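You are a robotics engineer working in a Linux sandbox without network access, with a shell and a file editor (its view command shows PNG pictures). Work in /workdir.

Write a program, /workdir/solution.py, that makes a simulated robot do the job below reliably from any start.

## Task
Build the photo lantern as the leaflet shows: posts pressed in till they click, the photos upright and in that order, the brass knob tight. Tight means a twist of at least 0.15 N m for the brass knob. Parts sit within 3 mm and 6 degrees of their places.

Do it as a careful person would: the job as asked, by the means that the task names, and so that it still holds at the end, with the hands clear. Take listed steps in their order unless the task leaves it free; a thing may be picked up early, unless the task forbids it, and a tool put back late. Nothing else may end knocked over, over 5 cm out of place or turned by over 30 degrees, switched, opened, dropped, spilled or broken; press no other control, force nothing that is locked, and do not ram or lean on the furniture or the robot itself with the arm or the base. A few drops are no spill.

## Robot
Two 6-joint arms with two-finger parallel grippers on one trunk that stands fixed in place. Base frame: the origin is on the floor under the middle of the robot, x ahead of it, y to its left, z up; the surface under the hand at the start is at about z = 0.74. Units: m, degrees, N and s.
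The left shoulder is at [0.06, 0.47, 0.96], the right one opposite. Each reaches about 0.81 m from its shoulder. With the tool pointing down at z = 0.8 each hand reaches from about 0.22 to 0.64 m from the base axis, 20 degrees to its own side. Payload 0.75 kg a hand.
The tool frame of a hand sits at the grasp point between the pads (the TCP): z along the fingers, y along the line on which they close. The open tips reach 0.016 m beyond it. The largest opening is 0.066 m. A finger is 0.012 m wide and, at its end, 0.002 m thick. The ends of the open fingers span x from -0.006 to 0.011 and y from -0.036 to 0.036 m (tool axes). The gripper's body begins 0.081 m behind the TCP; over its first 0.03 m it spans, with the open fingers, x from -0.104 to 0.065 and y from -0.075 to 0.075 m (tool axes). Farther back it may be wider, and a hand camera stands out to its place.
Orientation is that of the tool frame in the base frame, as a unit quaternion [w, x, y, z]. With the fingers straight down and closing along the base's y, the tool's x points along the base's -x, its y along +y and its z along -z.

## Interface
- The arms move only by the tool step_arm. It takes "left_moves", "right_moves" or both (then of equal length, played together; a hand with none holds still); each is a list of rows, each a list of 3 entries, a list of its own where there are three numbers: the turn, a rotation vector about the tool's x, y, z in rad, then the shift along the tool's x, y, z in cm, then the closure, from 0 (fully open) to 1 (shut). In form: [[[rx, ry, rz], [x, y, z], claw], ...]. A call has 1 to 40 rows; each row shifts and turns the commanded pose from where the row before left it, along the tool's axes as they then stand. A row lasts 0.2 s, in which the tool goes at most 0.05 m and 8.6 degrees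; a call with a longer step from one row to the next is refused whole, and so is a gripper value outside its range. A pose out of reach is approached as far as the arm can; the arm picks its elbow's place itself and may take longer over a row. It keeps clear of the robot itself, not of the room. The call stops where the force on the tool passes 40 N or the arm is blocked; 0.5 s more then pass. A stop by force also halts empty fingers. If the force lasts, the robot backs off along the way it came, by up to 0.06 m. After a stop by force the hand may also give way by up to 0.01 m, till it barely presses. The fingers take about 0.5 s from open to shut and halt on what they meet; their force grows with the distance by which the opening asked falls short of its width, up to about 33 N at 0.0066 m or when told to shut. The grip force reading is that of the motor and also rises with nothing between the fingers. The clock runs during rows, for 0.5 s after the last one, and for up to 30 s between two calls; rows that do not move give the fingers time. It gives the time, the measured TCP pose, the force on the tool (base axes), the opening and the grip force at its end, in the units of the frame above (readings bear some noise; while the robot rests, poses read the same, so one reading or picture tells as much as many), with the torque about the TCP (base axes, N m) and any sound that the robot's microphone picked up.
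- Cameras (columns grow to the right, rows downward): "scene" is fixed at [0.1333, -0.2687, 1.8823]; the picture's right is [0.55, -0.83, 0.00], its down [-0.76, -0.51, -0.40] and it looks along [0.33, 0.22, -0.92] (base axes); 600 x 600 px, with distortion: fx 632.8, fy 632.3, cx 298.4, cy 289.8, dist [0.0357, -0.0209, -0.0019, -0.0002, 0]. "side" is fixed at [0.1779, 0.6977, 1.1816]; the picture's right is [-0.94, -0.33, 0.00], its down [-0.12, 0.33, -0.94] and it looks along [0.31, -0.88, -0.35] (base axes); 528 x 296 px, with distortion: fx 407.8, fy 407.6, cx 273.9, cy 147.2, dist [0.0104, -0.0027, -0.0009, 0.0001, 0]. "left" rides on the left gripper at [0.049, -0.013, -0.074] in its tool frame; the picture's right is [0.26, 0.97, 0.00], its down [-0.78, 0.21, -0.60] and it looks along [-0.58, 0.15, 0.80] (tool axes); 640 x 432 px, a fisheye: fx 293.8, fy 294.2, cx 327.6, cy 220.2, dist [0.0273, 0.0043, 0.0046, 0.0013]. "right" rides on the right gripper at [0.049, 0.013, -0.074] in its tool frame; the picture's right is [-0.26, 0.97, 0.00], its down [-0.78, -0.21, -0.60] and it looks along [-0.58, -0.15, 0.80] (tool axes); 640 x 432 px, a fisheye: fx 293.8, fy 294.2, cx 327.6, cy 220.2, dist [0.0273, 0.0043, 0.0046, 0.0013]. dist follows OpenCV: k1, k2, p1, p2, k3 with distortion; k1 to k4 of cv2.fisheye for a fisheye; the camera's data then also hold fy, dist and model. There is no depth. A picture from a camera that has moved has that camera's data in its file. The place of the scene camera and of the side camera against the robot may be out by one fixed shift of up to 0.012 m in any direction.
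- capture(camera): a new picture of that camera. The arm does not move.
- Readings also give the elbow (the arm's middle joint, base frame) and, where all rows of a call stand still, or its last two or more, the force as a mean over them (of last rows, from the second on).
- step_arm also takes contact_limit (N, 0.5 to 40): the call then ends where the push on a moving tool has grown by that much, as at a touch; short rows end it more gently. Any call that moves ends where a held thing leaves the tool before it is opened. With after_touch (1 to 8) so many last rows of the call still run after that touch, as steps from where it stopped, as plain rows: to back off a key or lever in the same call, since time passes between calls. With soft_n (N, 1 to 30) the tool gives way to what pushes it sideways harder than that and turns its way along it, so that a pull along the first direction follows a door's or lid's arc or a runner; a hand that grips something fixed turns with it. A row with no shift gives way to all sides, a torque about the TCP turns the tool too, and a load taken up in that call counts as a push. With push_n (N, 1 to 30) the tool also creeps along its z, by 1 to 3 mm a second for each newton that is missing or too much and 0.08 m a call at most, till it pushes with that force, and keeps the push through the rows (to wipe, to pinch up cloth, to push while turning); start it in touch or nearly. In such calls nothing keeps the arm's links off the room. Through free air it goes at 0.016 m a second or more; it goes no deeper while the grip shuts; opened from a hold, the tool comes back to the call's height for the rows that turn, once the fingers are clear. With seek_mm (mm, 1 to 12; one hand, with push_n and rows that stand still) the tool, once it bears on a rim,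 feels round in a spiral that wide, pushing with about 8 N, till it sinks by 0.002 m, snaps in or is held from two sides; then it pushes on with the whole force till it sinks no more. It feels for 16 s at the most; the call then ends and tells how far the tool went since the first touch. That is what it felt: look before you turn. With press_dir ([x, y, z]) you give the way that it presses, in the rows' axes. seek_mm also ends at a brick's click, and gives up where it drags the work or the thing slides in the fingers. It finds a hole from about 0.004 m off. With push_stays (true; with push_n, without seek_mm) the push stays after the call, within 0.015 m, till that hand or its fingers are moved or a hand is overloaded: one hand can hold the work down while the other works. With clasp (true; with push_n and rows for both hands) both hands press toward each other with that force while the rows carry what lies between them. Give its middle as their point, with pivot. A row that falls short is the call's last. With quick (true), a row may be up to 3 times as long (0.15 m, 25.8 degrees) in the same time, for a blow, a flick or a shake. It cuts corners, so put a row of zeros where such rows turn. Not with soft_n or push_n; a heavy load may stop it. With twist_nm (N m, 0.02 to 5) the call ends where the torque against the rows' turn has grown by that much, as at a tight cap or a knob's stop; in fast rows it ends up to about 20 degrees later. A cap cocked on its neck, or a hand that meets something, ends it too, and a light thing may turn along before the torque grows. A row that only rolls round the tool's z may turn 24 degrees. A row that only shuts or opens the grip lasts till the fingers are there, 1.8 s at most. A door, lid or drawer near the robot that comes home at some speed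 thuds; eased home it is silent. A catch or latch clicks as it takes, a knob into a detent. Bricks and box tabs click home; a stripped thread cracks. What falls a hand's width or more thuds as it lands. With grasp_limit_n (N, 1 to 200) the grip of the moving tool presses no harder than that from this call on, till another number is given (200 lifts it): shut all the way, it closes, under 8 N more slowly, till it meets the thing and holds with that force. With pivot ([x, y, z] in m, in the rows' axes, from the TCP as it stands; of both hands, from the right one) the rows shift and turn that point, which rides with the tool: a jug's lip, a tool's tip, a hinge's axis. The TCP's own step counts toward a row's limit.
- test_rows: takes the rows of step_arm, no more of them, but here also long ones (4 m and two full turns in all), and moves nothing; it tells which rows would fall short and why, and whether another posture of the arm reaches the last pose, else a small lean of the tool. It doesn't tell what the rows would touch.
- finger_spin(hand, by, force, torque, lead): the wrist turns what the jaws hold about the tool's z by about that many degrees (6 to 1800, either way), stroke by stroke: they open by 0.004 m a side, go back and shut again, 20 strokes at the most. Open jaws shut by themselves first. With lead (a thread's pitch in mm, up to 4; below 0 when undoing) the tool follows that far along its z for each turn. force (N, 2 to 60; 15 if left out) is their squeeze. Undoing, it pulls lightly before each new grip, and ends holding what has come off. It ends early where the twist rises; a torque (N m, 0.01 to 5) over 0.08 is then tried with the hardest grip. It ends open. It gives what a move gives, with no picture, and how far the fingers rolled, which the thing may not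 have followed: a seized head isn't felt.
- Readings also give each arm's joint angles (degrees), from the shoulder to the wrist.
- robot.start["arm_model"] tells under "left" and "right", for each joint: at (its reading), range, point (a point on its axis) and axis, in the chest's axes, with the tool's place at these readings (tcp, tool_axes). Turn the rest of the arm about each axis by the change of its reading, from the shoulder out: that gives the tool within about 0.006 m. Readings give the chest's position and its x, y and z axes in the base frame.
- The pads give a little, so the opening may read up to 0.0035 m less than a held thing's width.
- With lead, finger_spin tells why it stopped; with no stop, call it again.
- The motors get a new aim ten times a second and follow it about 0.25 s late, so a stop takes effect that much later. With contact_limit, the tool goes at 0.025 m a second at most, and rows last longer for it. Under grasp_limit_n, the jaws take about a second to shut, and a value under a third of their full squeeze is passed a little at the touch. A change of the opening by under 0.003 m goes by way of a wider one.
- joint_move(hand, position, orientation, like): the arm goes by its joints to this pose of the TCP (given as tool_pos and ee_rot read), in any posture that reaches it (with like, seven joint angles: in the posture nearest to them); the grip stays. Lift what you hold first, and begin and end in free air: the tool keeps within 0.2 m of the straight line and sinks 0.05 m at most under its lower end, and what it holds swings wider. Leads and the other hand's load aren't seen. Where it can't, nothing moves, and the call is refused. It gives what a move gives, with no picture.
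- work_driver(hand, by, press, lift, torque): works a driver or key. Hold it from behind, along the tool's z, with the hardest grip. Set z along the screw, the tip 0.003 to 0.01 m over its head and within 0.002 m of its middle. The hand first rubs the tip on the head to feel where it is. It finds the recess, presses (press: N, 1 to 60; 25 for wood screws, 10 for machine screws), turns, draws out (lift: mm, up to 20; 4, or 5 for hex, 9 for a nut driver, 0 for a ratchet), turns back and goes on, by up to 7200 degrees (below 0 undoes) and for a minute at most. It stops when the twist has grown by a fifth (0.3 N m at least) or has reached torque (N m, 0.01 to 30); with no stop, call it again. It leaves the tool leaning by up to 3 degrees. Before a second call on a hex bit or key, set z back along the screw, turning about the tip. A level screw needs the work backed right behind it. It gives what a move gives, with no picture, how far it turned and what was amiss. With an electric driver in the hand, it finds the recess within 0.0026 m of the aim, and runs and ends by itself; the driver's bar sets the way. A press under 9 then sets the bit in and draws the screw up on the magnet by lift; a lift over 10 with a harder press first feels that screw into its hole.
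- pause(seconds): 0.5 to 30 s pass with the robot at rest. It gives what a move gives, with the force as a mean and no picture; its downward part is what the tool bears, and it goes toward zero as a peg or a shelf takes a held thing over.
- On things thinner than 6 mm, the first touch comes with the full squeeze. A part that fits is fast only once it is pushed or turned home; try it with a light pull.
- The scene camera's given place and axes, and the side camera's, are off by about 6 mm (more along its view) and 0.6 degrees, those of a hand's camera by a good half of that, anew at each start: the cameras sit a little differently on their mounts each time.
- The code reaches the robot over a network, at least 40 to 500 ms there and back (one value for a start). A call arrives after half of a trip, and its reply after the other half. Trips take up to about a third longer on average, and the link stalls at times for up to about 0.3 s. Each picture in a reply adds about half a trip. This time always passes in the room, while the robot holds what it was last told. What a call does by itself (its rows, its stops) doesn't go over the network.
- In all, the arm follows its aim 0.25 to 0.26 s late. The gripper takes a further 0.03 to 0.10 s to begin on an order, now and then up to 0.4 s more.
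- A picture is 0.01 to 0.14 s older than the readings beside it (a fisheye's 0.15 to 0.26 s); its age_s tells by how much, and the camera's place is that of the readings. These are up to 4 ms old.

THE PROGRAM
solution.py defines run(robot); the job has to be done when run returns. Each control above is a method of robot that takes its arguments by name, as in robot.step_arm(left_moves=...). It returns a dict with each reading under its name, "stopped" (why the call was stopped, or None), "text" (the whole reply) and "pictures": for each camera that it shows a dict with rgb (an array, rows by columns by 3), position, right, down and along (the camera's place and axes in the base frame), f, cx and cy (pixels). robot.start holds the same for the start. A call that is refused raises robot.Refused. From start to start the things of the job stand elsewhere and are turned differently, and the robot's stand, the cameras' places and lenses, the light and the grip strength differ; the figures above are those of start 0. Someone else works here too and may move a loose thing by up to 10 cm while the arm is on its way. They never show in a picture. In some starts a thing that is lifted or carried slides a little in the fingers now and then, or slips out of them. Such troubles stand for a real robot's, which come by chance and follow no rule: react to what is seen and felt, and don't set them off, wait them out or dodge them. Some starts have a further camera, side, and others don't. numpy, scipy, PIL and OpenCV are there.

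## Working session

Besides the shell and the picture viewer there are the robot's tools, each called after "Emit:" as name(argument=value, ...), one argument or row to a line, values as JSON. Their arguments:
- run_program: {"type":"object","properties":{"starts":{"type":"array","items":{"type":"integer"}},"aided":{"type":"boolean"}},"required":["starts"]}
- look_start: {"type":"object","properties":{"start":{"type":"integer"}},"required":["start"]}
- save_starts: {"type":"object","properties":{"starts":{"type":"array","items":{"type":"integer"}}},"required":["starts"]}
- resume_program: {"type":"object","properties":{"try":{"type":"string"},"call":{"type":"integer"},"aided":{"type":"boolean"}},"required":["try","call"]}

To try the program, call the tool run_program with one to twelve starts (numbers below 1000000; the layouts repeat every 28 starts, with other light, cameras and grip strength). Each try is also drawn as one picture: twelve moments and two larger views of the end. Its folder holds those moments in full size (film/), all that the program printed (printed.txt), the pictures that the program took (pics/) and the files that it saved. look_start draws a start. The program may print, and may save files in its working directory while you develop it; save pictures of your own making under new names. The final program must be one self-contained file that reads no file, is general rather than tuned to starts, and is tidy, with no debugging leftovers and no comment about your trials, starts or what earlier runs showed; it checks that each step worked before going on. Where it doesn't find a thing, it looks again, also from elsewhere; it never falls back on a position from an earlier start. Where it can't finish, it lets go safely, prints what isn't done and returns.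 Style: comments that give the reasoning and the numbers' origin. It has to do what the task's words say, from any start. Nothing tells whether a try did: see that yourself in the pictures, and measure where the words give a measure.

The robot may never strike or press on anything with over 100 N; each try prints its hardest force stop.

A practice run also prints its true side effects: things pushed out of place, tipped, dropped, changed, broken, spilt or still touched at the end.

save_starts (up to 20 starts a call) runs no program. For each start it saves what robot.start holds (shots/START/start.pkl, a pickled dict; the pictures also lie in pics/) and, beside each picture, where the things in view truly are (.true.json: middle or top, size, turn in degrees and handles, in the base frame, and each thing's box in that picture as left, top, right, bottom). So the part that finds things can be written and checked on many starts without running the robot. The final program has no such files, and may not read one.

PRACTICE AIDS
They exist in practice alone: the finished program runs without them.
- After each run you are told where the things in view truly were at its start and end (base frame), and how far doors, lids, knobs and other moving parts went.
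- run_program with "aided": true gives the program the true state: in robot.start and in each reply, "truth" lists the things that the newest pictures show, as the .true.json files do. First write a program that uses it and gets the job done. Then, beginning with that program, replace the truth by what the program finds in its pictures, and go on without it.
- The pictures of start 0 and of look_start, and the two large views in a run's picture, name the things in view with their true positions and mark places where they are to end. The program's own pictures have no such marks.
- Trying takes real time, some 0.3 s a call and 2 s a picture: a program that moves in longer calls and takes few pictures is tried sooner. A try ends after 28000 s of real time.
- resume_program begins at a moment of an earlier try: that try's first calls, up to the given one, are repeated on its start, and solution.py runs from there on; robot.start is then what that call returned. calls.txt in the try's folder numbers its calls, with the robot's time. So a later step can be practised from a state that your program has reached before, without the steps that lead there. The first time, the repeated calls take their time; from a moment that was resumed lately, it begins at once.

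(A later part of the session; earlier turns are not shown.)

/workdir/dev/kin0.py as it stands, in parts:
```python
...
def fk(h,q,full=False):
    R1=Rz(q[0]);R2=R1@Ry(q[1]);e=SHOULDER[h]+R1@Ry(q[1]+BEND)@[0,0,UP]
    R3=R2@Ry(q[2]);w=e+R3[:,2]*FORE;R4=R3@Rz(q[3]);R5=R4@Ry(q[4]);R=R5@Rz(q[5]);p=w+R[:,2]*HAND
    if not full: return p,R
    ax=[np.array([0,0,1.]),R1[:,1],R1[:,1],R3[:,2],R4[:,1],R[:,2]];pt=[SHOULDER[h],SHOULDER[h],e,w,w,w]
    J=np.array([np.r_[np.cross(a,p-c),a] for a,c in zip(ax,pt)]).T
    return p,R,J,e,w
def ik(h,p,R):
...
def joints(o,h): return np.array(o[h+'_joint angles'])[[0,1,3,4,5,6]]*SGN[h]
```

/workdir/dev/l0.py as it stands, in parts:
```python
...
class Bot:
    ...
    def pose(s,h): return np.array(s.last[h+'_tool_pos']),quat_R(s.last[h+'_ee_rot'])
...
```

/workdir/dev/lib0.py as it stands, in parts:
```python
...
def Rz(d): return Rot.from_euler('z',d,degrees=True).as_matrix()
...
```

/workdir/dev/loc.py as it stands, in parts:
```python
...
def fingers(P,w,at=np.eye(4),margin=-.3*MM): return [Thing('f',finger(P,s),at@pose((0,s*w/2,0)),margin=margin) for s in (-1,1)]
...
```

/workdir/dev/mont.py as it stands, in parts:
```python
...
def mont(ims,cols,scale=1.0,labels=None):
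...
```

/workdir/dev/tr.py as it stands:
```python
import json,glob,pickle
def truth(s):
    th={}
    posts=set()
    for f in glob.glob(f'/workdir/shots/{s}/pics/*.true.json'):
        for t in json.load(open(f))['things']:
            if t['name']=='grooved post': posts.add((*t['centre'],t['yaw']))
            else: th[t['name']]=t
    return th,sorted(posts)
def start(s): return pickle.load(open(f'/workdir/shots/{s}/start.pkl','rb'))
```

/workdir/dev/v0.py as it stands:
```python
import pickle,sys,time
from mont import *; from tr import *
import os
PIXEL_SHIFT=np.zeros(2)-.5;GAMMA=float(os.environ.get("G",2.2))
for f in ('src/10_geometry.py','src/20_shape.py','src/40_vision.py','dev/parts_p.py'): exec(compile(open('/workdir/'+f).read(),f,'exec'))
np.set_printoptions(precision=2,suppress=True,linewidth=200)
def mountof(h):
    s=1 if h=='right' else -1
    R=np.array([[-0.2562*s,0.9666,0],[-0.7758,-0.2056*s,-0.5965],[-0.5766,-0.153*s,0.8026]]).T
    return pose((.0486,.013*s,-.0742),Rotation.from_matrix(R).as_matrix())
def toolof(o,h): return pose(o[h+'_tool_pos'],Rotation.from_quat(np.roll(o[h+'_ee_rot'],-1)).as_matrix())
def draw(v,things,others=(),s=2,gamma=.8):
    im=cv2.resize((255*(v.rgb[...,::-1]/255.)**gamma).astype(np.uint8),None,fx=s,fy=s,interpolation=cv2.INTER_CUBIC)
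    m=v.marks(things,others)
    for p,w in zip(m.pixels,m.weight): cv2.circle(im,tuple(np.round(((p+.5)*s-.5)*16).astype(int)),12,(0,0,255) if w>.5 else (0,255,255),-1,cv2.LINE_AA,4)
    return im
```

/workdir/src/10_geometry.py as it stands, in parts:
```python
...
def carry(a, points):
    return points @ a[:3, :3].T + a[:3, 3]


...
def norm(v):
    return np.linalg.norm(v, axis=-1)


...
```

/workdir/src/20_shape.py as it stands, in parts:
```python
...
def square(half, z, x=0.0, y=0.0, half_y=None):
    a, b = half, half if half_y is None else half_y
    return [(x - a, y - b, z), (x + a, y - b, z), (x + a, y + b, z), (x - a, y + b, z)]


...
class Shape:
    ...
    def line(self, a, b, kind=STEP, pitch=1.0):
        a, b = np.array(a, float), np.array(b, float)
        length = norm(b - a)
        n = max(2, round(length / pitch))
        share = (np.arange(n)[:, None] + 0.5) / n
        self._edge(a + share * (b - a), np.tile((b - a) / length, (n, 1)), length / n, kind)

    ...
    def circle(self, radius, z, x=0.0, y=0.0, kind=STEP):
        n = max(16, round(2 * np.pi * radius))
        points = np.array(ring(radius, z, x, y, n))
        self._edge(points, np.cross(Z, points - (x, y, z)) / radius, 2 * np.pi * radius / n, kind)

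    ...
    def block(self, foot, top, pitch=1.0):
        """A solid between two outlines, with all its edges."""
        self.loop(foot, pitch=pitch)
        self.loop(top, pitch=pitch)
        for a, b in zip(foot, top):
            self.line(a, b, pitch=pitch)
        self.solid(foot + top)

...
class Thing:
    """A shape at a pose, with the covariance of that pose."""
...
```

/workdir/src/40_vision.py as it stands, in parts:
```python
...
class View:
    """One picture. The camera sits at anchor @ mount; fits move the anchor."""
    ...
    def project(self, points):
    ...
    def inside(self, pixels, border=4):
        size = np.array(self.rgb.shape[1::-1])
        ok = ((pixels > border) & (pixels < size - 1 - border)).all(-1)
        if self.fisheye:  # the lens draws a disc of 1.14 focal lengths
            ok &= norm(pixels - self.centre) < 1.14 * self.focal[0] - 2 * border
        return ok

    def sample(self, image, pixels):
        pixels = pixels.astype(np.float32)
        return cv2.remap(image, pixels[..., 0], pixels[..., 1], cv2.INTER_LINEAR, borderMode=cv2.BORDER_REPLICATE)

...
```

```bash
cd /workdir; cat > dev/sw.py <<'E'
import pickle,sys
exec(open('/workdir/dev/lib0.py').read());exec(open('/workdir/dev/kin0.py').read())
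import matplotlib;matplotlib.use('Agg');import matplotlib.pyplot as plt
E
python3 -c "import matplotlib" ; ls runs
```

```text
003_start0
004_start0
005_start35
006_start35
006_start7
007_start7Traceback (most recent call last):
  File "<string>", line 1, in <module>
    import matplotlib
ModuleNotFoundError: No module named 'matplotlib'
```

```bash
cd /workdir && cat > dev/plot.py <<'E'
import cv2,numpy as np
COL=[(200,0,0),(0,140,0),(0,0,220),(160,0,160),(0,150,200),(90,90,90)]
def plot(panels,file,w=1400,h=170,tags=None):
    out=[]
    for name,Y in panels:
        Y=np.array(Y,float);Y=Y.reshape(len(Y),-1);im=np.full((h,w,3),255,np.uint8);lo,hi=Y.min(),Y.max()+1e-9
        step=10**np.floor(np.log10((hi-lo)/2));step*=5 if (hi-lo)/step>15 else 2 if (hi-lo)/step>8 else 1
        f=lambda y:int(h-8-(y-lo)/(hi-lo)*(h-16));g=lambda i:int(40+i*(w-50)/len(Y))
        for y in np.arange(np.ceil(lo/step)*step,hi,step): cv2.line(im,(35,f(y)),(w,f(y)),(220,220,220));cv2.putText(im,'%g'%round(y,3),(0,f(y)+4),0,.35,(0,0,0))
        for i in range(len(Y)) if tags else ():
            if i==0 or tags[i]!=tags[i-1]: cv2.line(im,(g(i),0),(g(i),h),(170,170,170));cv2.putText(im,str(tags[i]),(g(i)+2,h-2),0,.35,(0,0,0))
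        for k in range(Y.shape[1]):
            pts=np.array([(g(i),f(y)) for i,y in enumerate(Y[:,k])]);cv2.polylines(im,[pts],False,COL[k%6],1,cv2.LINE_AA)
            for p in pts: cv2.circle(im,tuple(p),2,COL[k%6],-1)
        cv2.putText(im,name,(45,12),0,.45,(0,0,0));im[-1]=0;out.append(im)
    cv2.imwrite(file,np.concatenate(out))
E
cat > dev/sw.py <<'E'
import pickle,sys
exec(open('/workdir/dev/lib0.py').read());exec(open('/workdir/dev/kin0.py').read())
from plot import plot
rec=pickle.load(open(sys.argv[1],'rb'));P=[]
DQ=[];DP=[];TQ=[]
for h,s in (('left',1),('right',-1)):
    dq=[];dp=[];tq=[]
    for tag,c,o in rec:
        q=joints(o,h);dq.append(q-ik(h,*c[h]));dp.append(Rz(40*s)@(o[h+'_tool_pos']-c[h][0])*1000);tq.append(fk(h,q,1)[2].T@np.r_[o[h+'_contact_force'],o[h+'_torque']])
    DQ.append(dq);DP.append(dp);TQ.append(tq)
DQ,DP,TQ=map(np.array,(DQ,DP,TQ))
plot([(n,DP[:,:,i].T) for i,n in enumerate('rtz')]+[('q%d'%i,DQ[:,:,i].T) for i in (1,2,4,5)]+[('tau%d'%i,TQ[:,:,i].T) for i in (1,2)],'tmp/a.png',h=140,tags=[r[0] for r in rec])
E
python3 dev/sw.py runs/007_start7/rec.pkl
```

```text
(no output)
```

View /workdir/tmp/a.png

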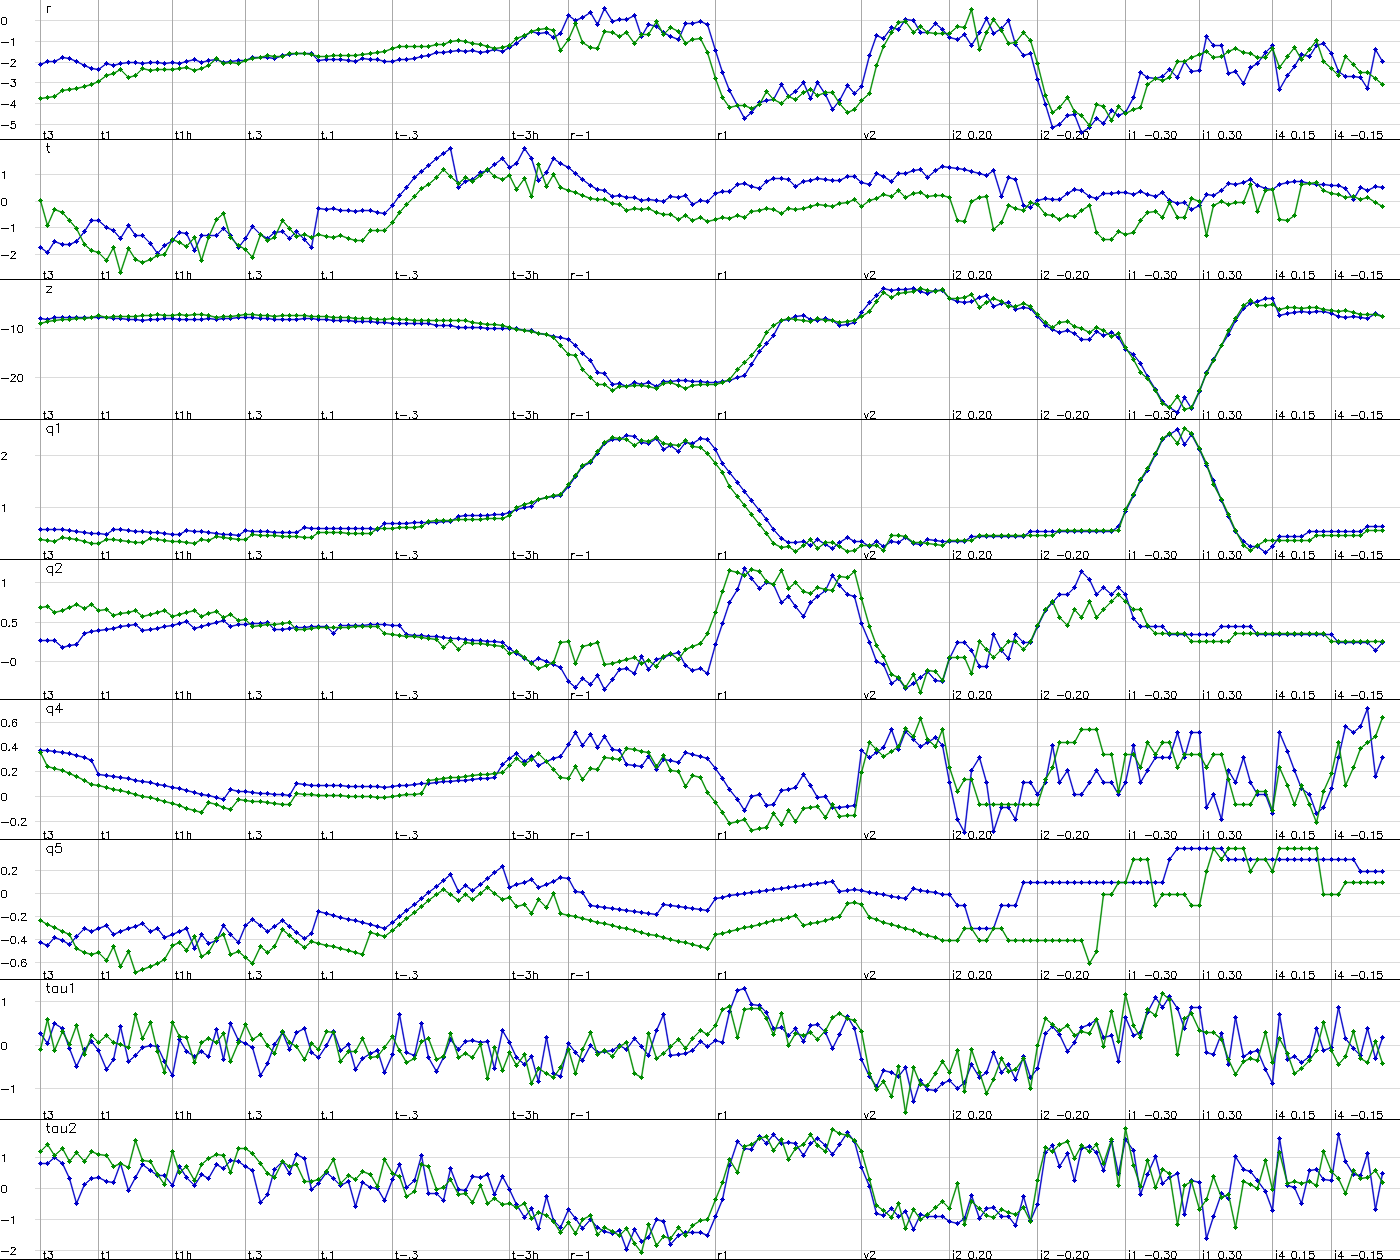

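```bash
cd /workdir && cat > dev/t1.py <<'E'
from loc import *
import l0
def body():
    m=Shape()
    m.block(square(32,-81,half_y=75),square(32,-111,half_y=75))
    m.block(square(36,-81,-68,half_y=25),square(36,-140,-68,half_y=25))
    m.block(square(16,-66,49,half_y=29),square(16,-111,49,half_y=29))
    m.block(square(35,-111),square(35,-235))
    return m
ims=[]
for s in (0,2,8,10,11,19,16,23):
    d=start(s);p=d['pictures']['side'];v=View(p,pose(p['position'],Rotation.from_matrix(np.c_[p['right'],p['down'],p['along']]).as_matrix()))
    h=min(('left','right'),key=lambda h:norm(np.array(d[h+'_tool_pos'])-p['position'])+10*(not v.inside(v.project(np.array(d[h+'_tool_pos'])+.1*Z))))
    T=toolof(d,h);im=draw(v,[Thing('b',body(),T)]+fingers(P,.066,T),s=3,gamma=.55);c=(v.project(carry(T,np.array([0,0,-.1])))*3).astype(int)
    im=cv2.copyMakeBorder(im,300,300,300,300,0);ims.append(im[c[1]+30:c[1]+570,c[0]+100:c[0]+500])
cv2.imwrite('tmp/a.png',mont(ims,4))
print(start(0)['arm_model']['right'])
E
OMP_NUM_THREADS=1 python3 dev/t1.py
```

```text
{'at': [-46.28, 2.34, 0.0, 90.23, -0.04, 89.55, -46.34], 'range': [[-175.0, 175.0], [-104.0, 70.0], [0.0, 0.0], [2.0, 178.0], [-175.0, 175.0], [-105.0, 126.0], [-175.0, 175.0]], 'point': [[0.06, -0.47, -0.0481], [0.06, -0.47, 0.0], [0.06, -0.47, 0.0], [0.1096, -0.5219, 0.2973], [0.2477, -0.6663, 0.2883], [0.3167, -0.7385, 0.2838], [0.314, -0.7357, 0.1791]], 'axis': [[0.0, 0.0, 1.0], [0.7227, 0.6911, 0.0], [0.0, 0.0, 0.0], [0.7227, 0.6911, 0.0], [0.6904, -0.722, -0.045], [0.7227, 0.6911, -0.0007], [-0.0262, 0.0264, -0.9993]], 'slides': [False, False, False, False, False, False, False], 'tcp': [0.3116, -0.7332, 0.0842], 'tool_axes': [[-0.9997, -0.0005, 0.0254], [0.0002, 0.9997, 0.0264], [-0.0254, 0.0264, -0.9993]]}
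```

View /workdir/tmp/a.png

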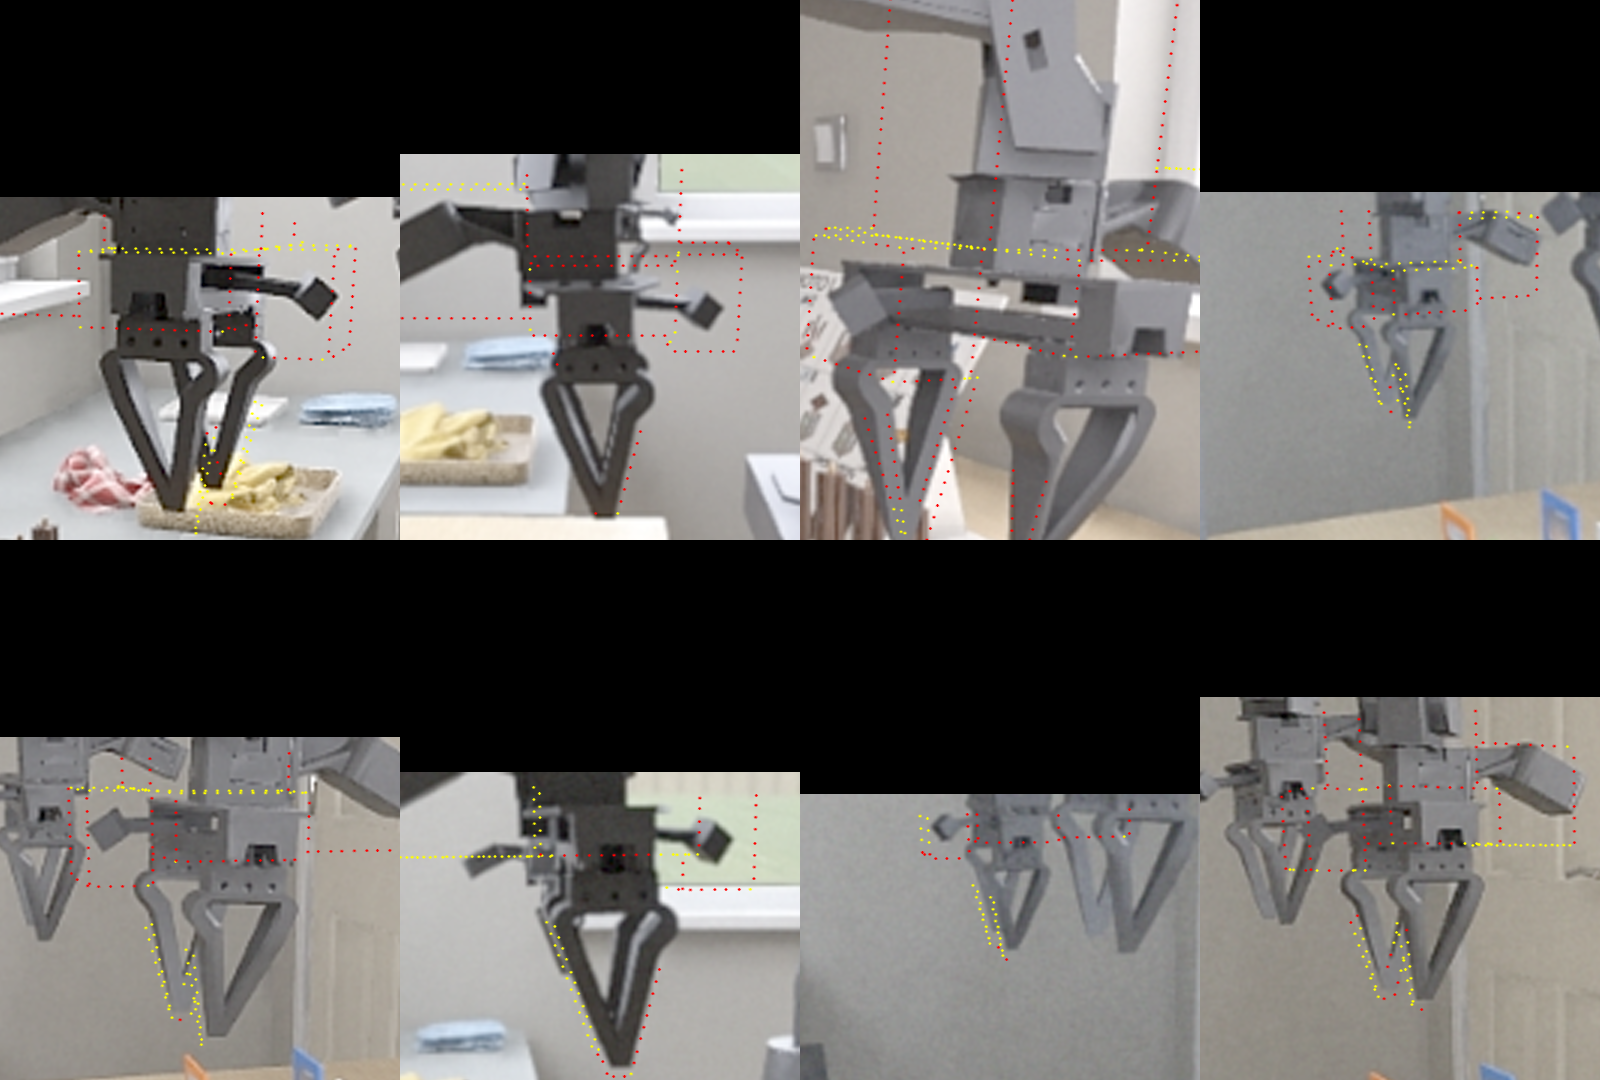

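```bash
cd /workdir && python3 - <<'E'
import sys;sys.path.insert(0,'dev')
from tr import *
import numpy as np
for s in range(40):
    th,p=truth(s);b=np.array(th['spring photo']['centre'])-[.022,.15,0]
    l=th.get('lantern leaflet')
    print(s,b[:2].round(3),l and ((l['centre']-b)[:2].round(3),l['yaw']),[(n[-8:],t['centre'][:2]) for n,t in th.items() if n.split()[-1] not in 'board base deck roof cowl knob votive photo leaflet' and 'centre' in t][:1])
E
cat > dev/t2.py <<'E'
from loc import *
ims=[]
for s in range(0,28):
    d=start(s);p=d['pictures']['scene'];v=View(p,pose(p['position'],Rotation.from_matrix(np.c_[p['right'],p['down'],p['along']]).as_matrix()))
    y,x=np.meshgrid(np.arange(.6,-.6,-.003),np.arange(.9,.15,-.003))
    ims.append(v.sample(v.rgb,v.project(np.stack([x,y,x*0+.75],-1)))[...,::-1])
cv2.imwrite('tmp/a.png',mont(ims,4,1,list(range(28))))
E
OMP_NUM_THREADS=1 python3 dev/t2.py
```

```text
0 [ 0.47  -0.035] None [(' t-shirt', [0.553, -0.928])]
1 [0.455 0.065] None []
2 [ 0.462 -0.042] None [(' t-shirt', [0.554, -0.928])]
3 [ 0.47  -0.035] None [(' t-shirt', [0.553, -0.928])]
4 [0.463 0.012] None [(' t-shirt', [0.553, -0.878])]
5 [ 0.472 -0.036] None [(' t-shirt', [0.554, -0.928])]
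6 [0.42  0.015] None [(' t-shirt', [0.504, -0.878])]
7 [0.42  0.015] None []
8 [0.47  0.015] None [(' t-shirt', [0.553, -0.878])]
9 [ 0.47  -0.035] None [(' t-shirt', [0.553, -0.928])]
10 [ 0.42  -0.035] (array([ 0.304, -0.11 ]), -92.0) []
11 [0.47  0.006] None []
12 [0.42  0.065] None []
13 [ 0.47  -0.035] None [(' t-shirt', [0.554, -0.928])]
14 [0.47  0.065] None [(' t-shirt', [0.553, -0.828])]
15 [0.42  0.115] None [(' t-shirt', [0.504, -0.778])]
16 [ 0.42  -0.085] None []
17 [ 0.47  -0.035] None [(' t-shirt', [0.553, -0.928])]
18 [ 0.47  -0.035] None [(' t-shirt', [0.553, -0.928])]
19 [0.421 0.019] None [(' t-shirt', [0.503, -0.878])]
20 [ 0.47  -0.085] None [(' t-shirt', [0.553, -0.978])]
21 [ 0.465 -0.033] (array([0.304, 0.016]), -86.0) []
22 [ 0.47  -0.035] None [(' t-shirt', [0.553, -0.928])]
23 [0.42  0.015] (array([0.303, 0.014]), -90.0) []
24 [0.47  0.065] None [(' t-shirt', [0.553, -0.828])]
25 [0.42  0.015] None [(' t-shirt', [0.503, -0.878])]
26 [0.42  0.015] None [(' t-shirt', [0.503, -0.878])]
27 [0.463 0.012] None [(' t-shirt', [0.554, -0.878])]
28 [ 0.47  -0.035] None []
29 [0.455 0.065] None [(' t-shirt', [0.553, -0.828])]
30 [ 0.462 -0.042] None [(' t-shirt', [0.553, -0.928])]
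31 [ 0.47  -0.035] None []
32 [0.463 0.012] None [(' t-shirt', [0.553, -0.878])]
33 [ 0.472 -0.037] None [(' t-shirt', [0.553, -0.928])]
34 [0.42  0.015] None [(' t-shirt', [0.503, -0.878])]
35 [0.42  0.015] None [(' t-shirt', [0.503, -0.878])]
36 [0.47  0.015] None [(' t-shirt', [0.553, -0.878])]
37 [ 0.47  -0.035] None [(' t-shirt', [0.554, -0.928])]
38 [ 0.42  -0.035] (array([ 0.304, -0.11 ]), -92.0) []
39 [0.47  0.006] None [(' t-shirt', [0.554, -0.878])]
```

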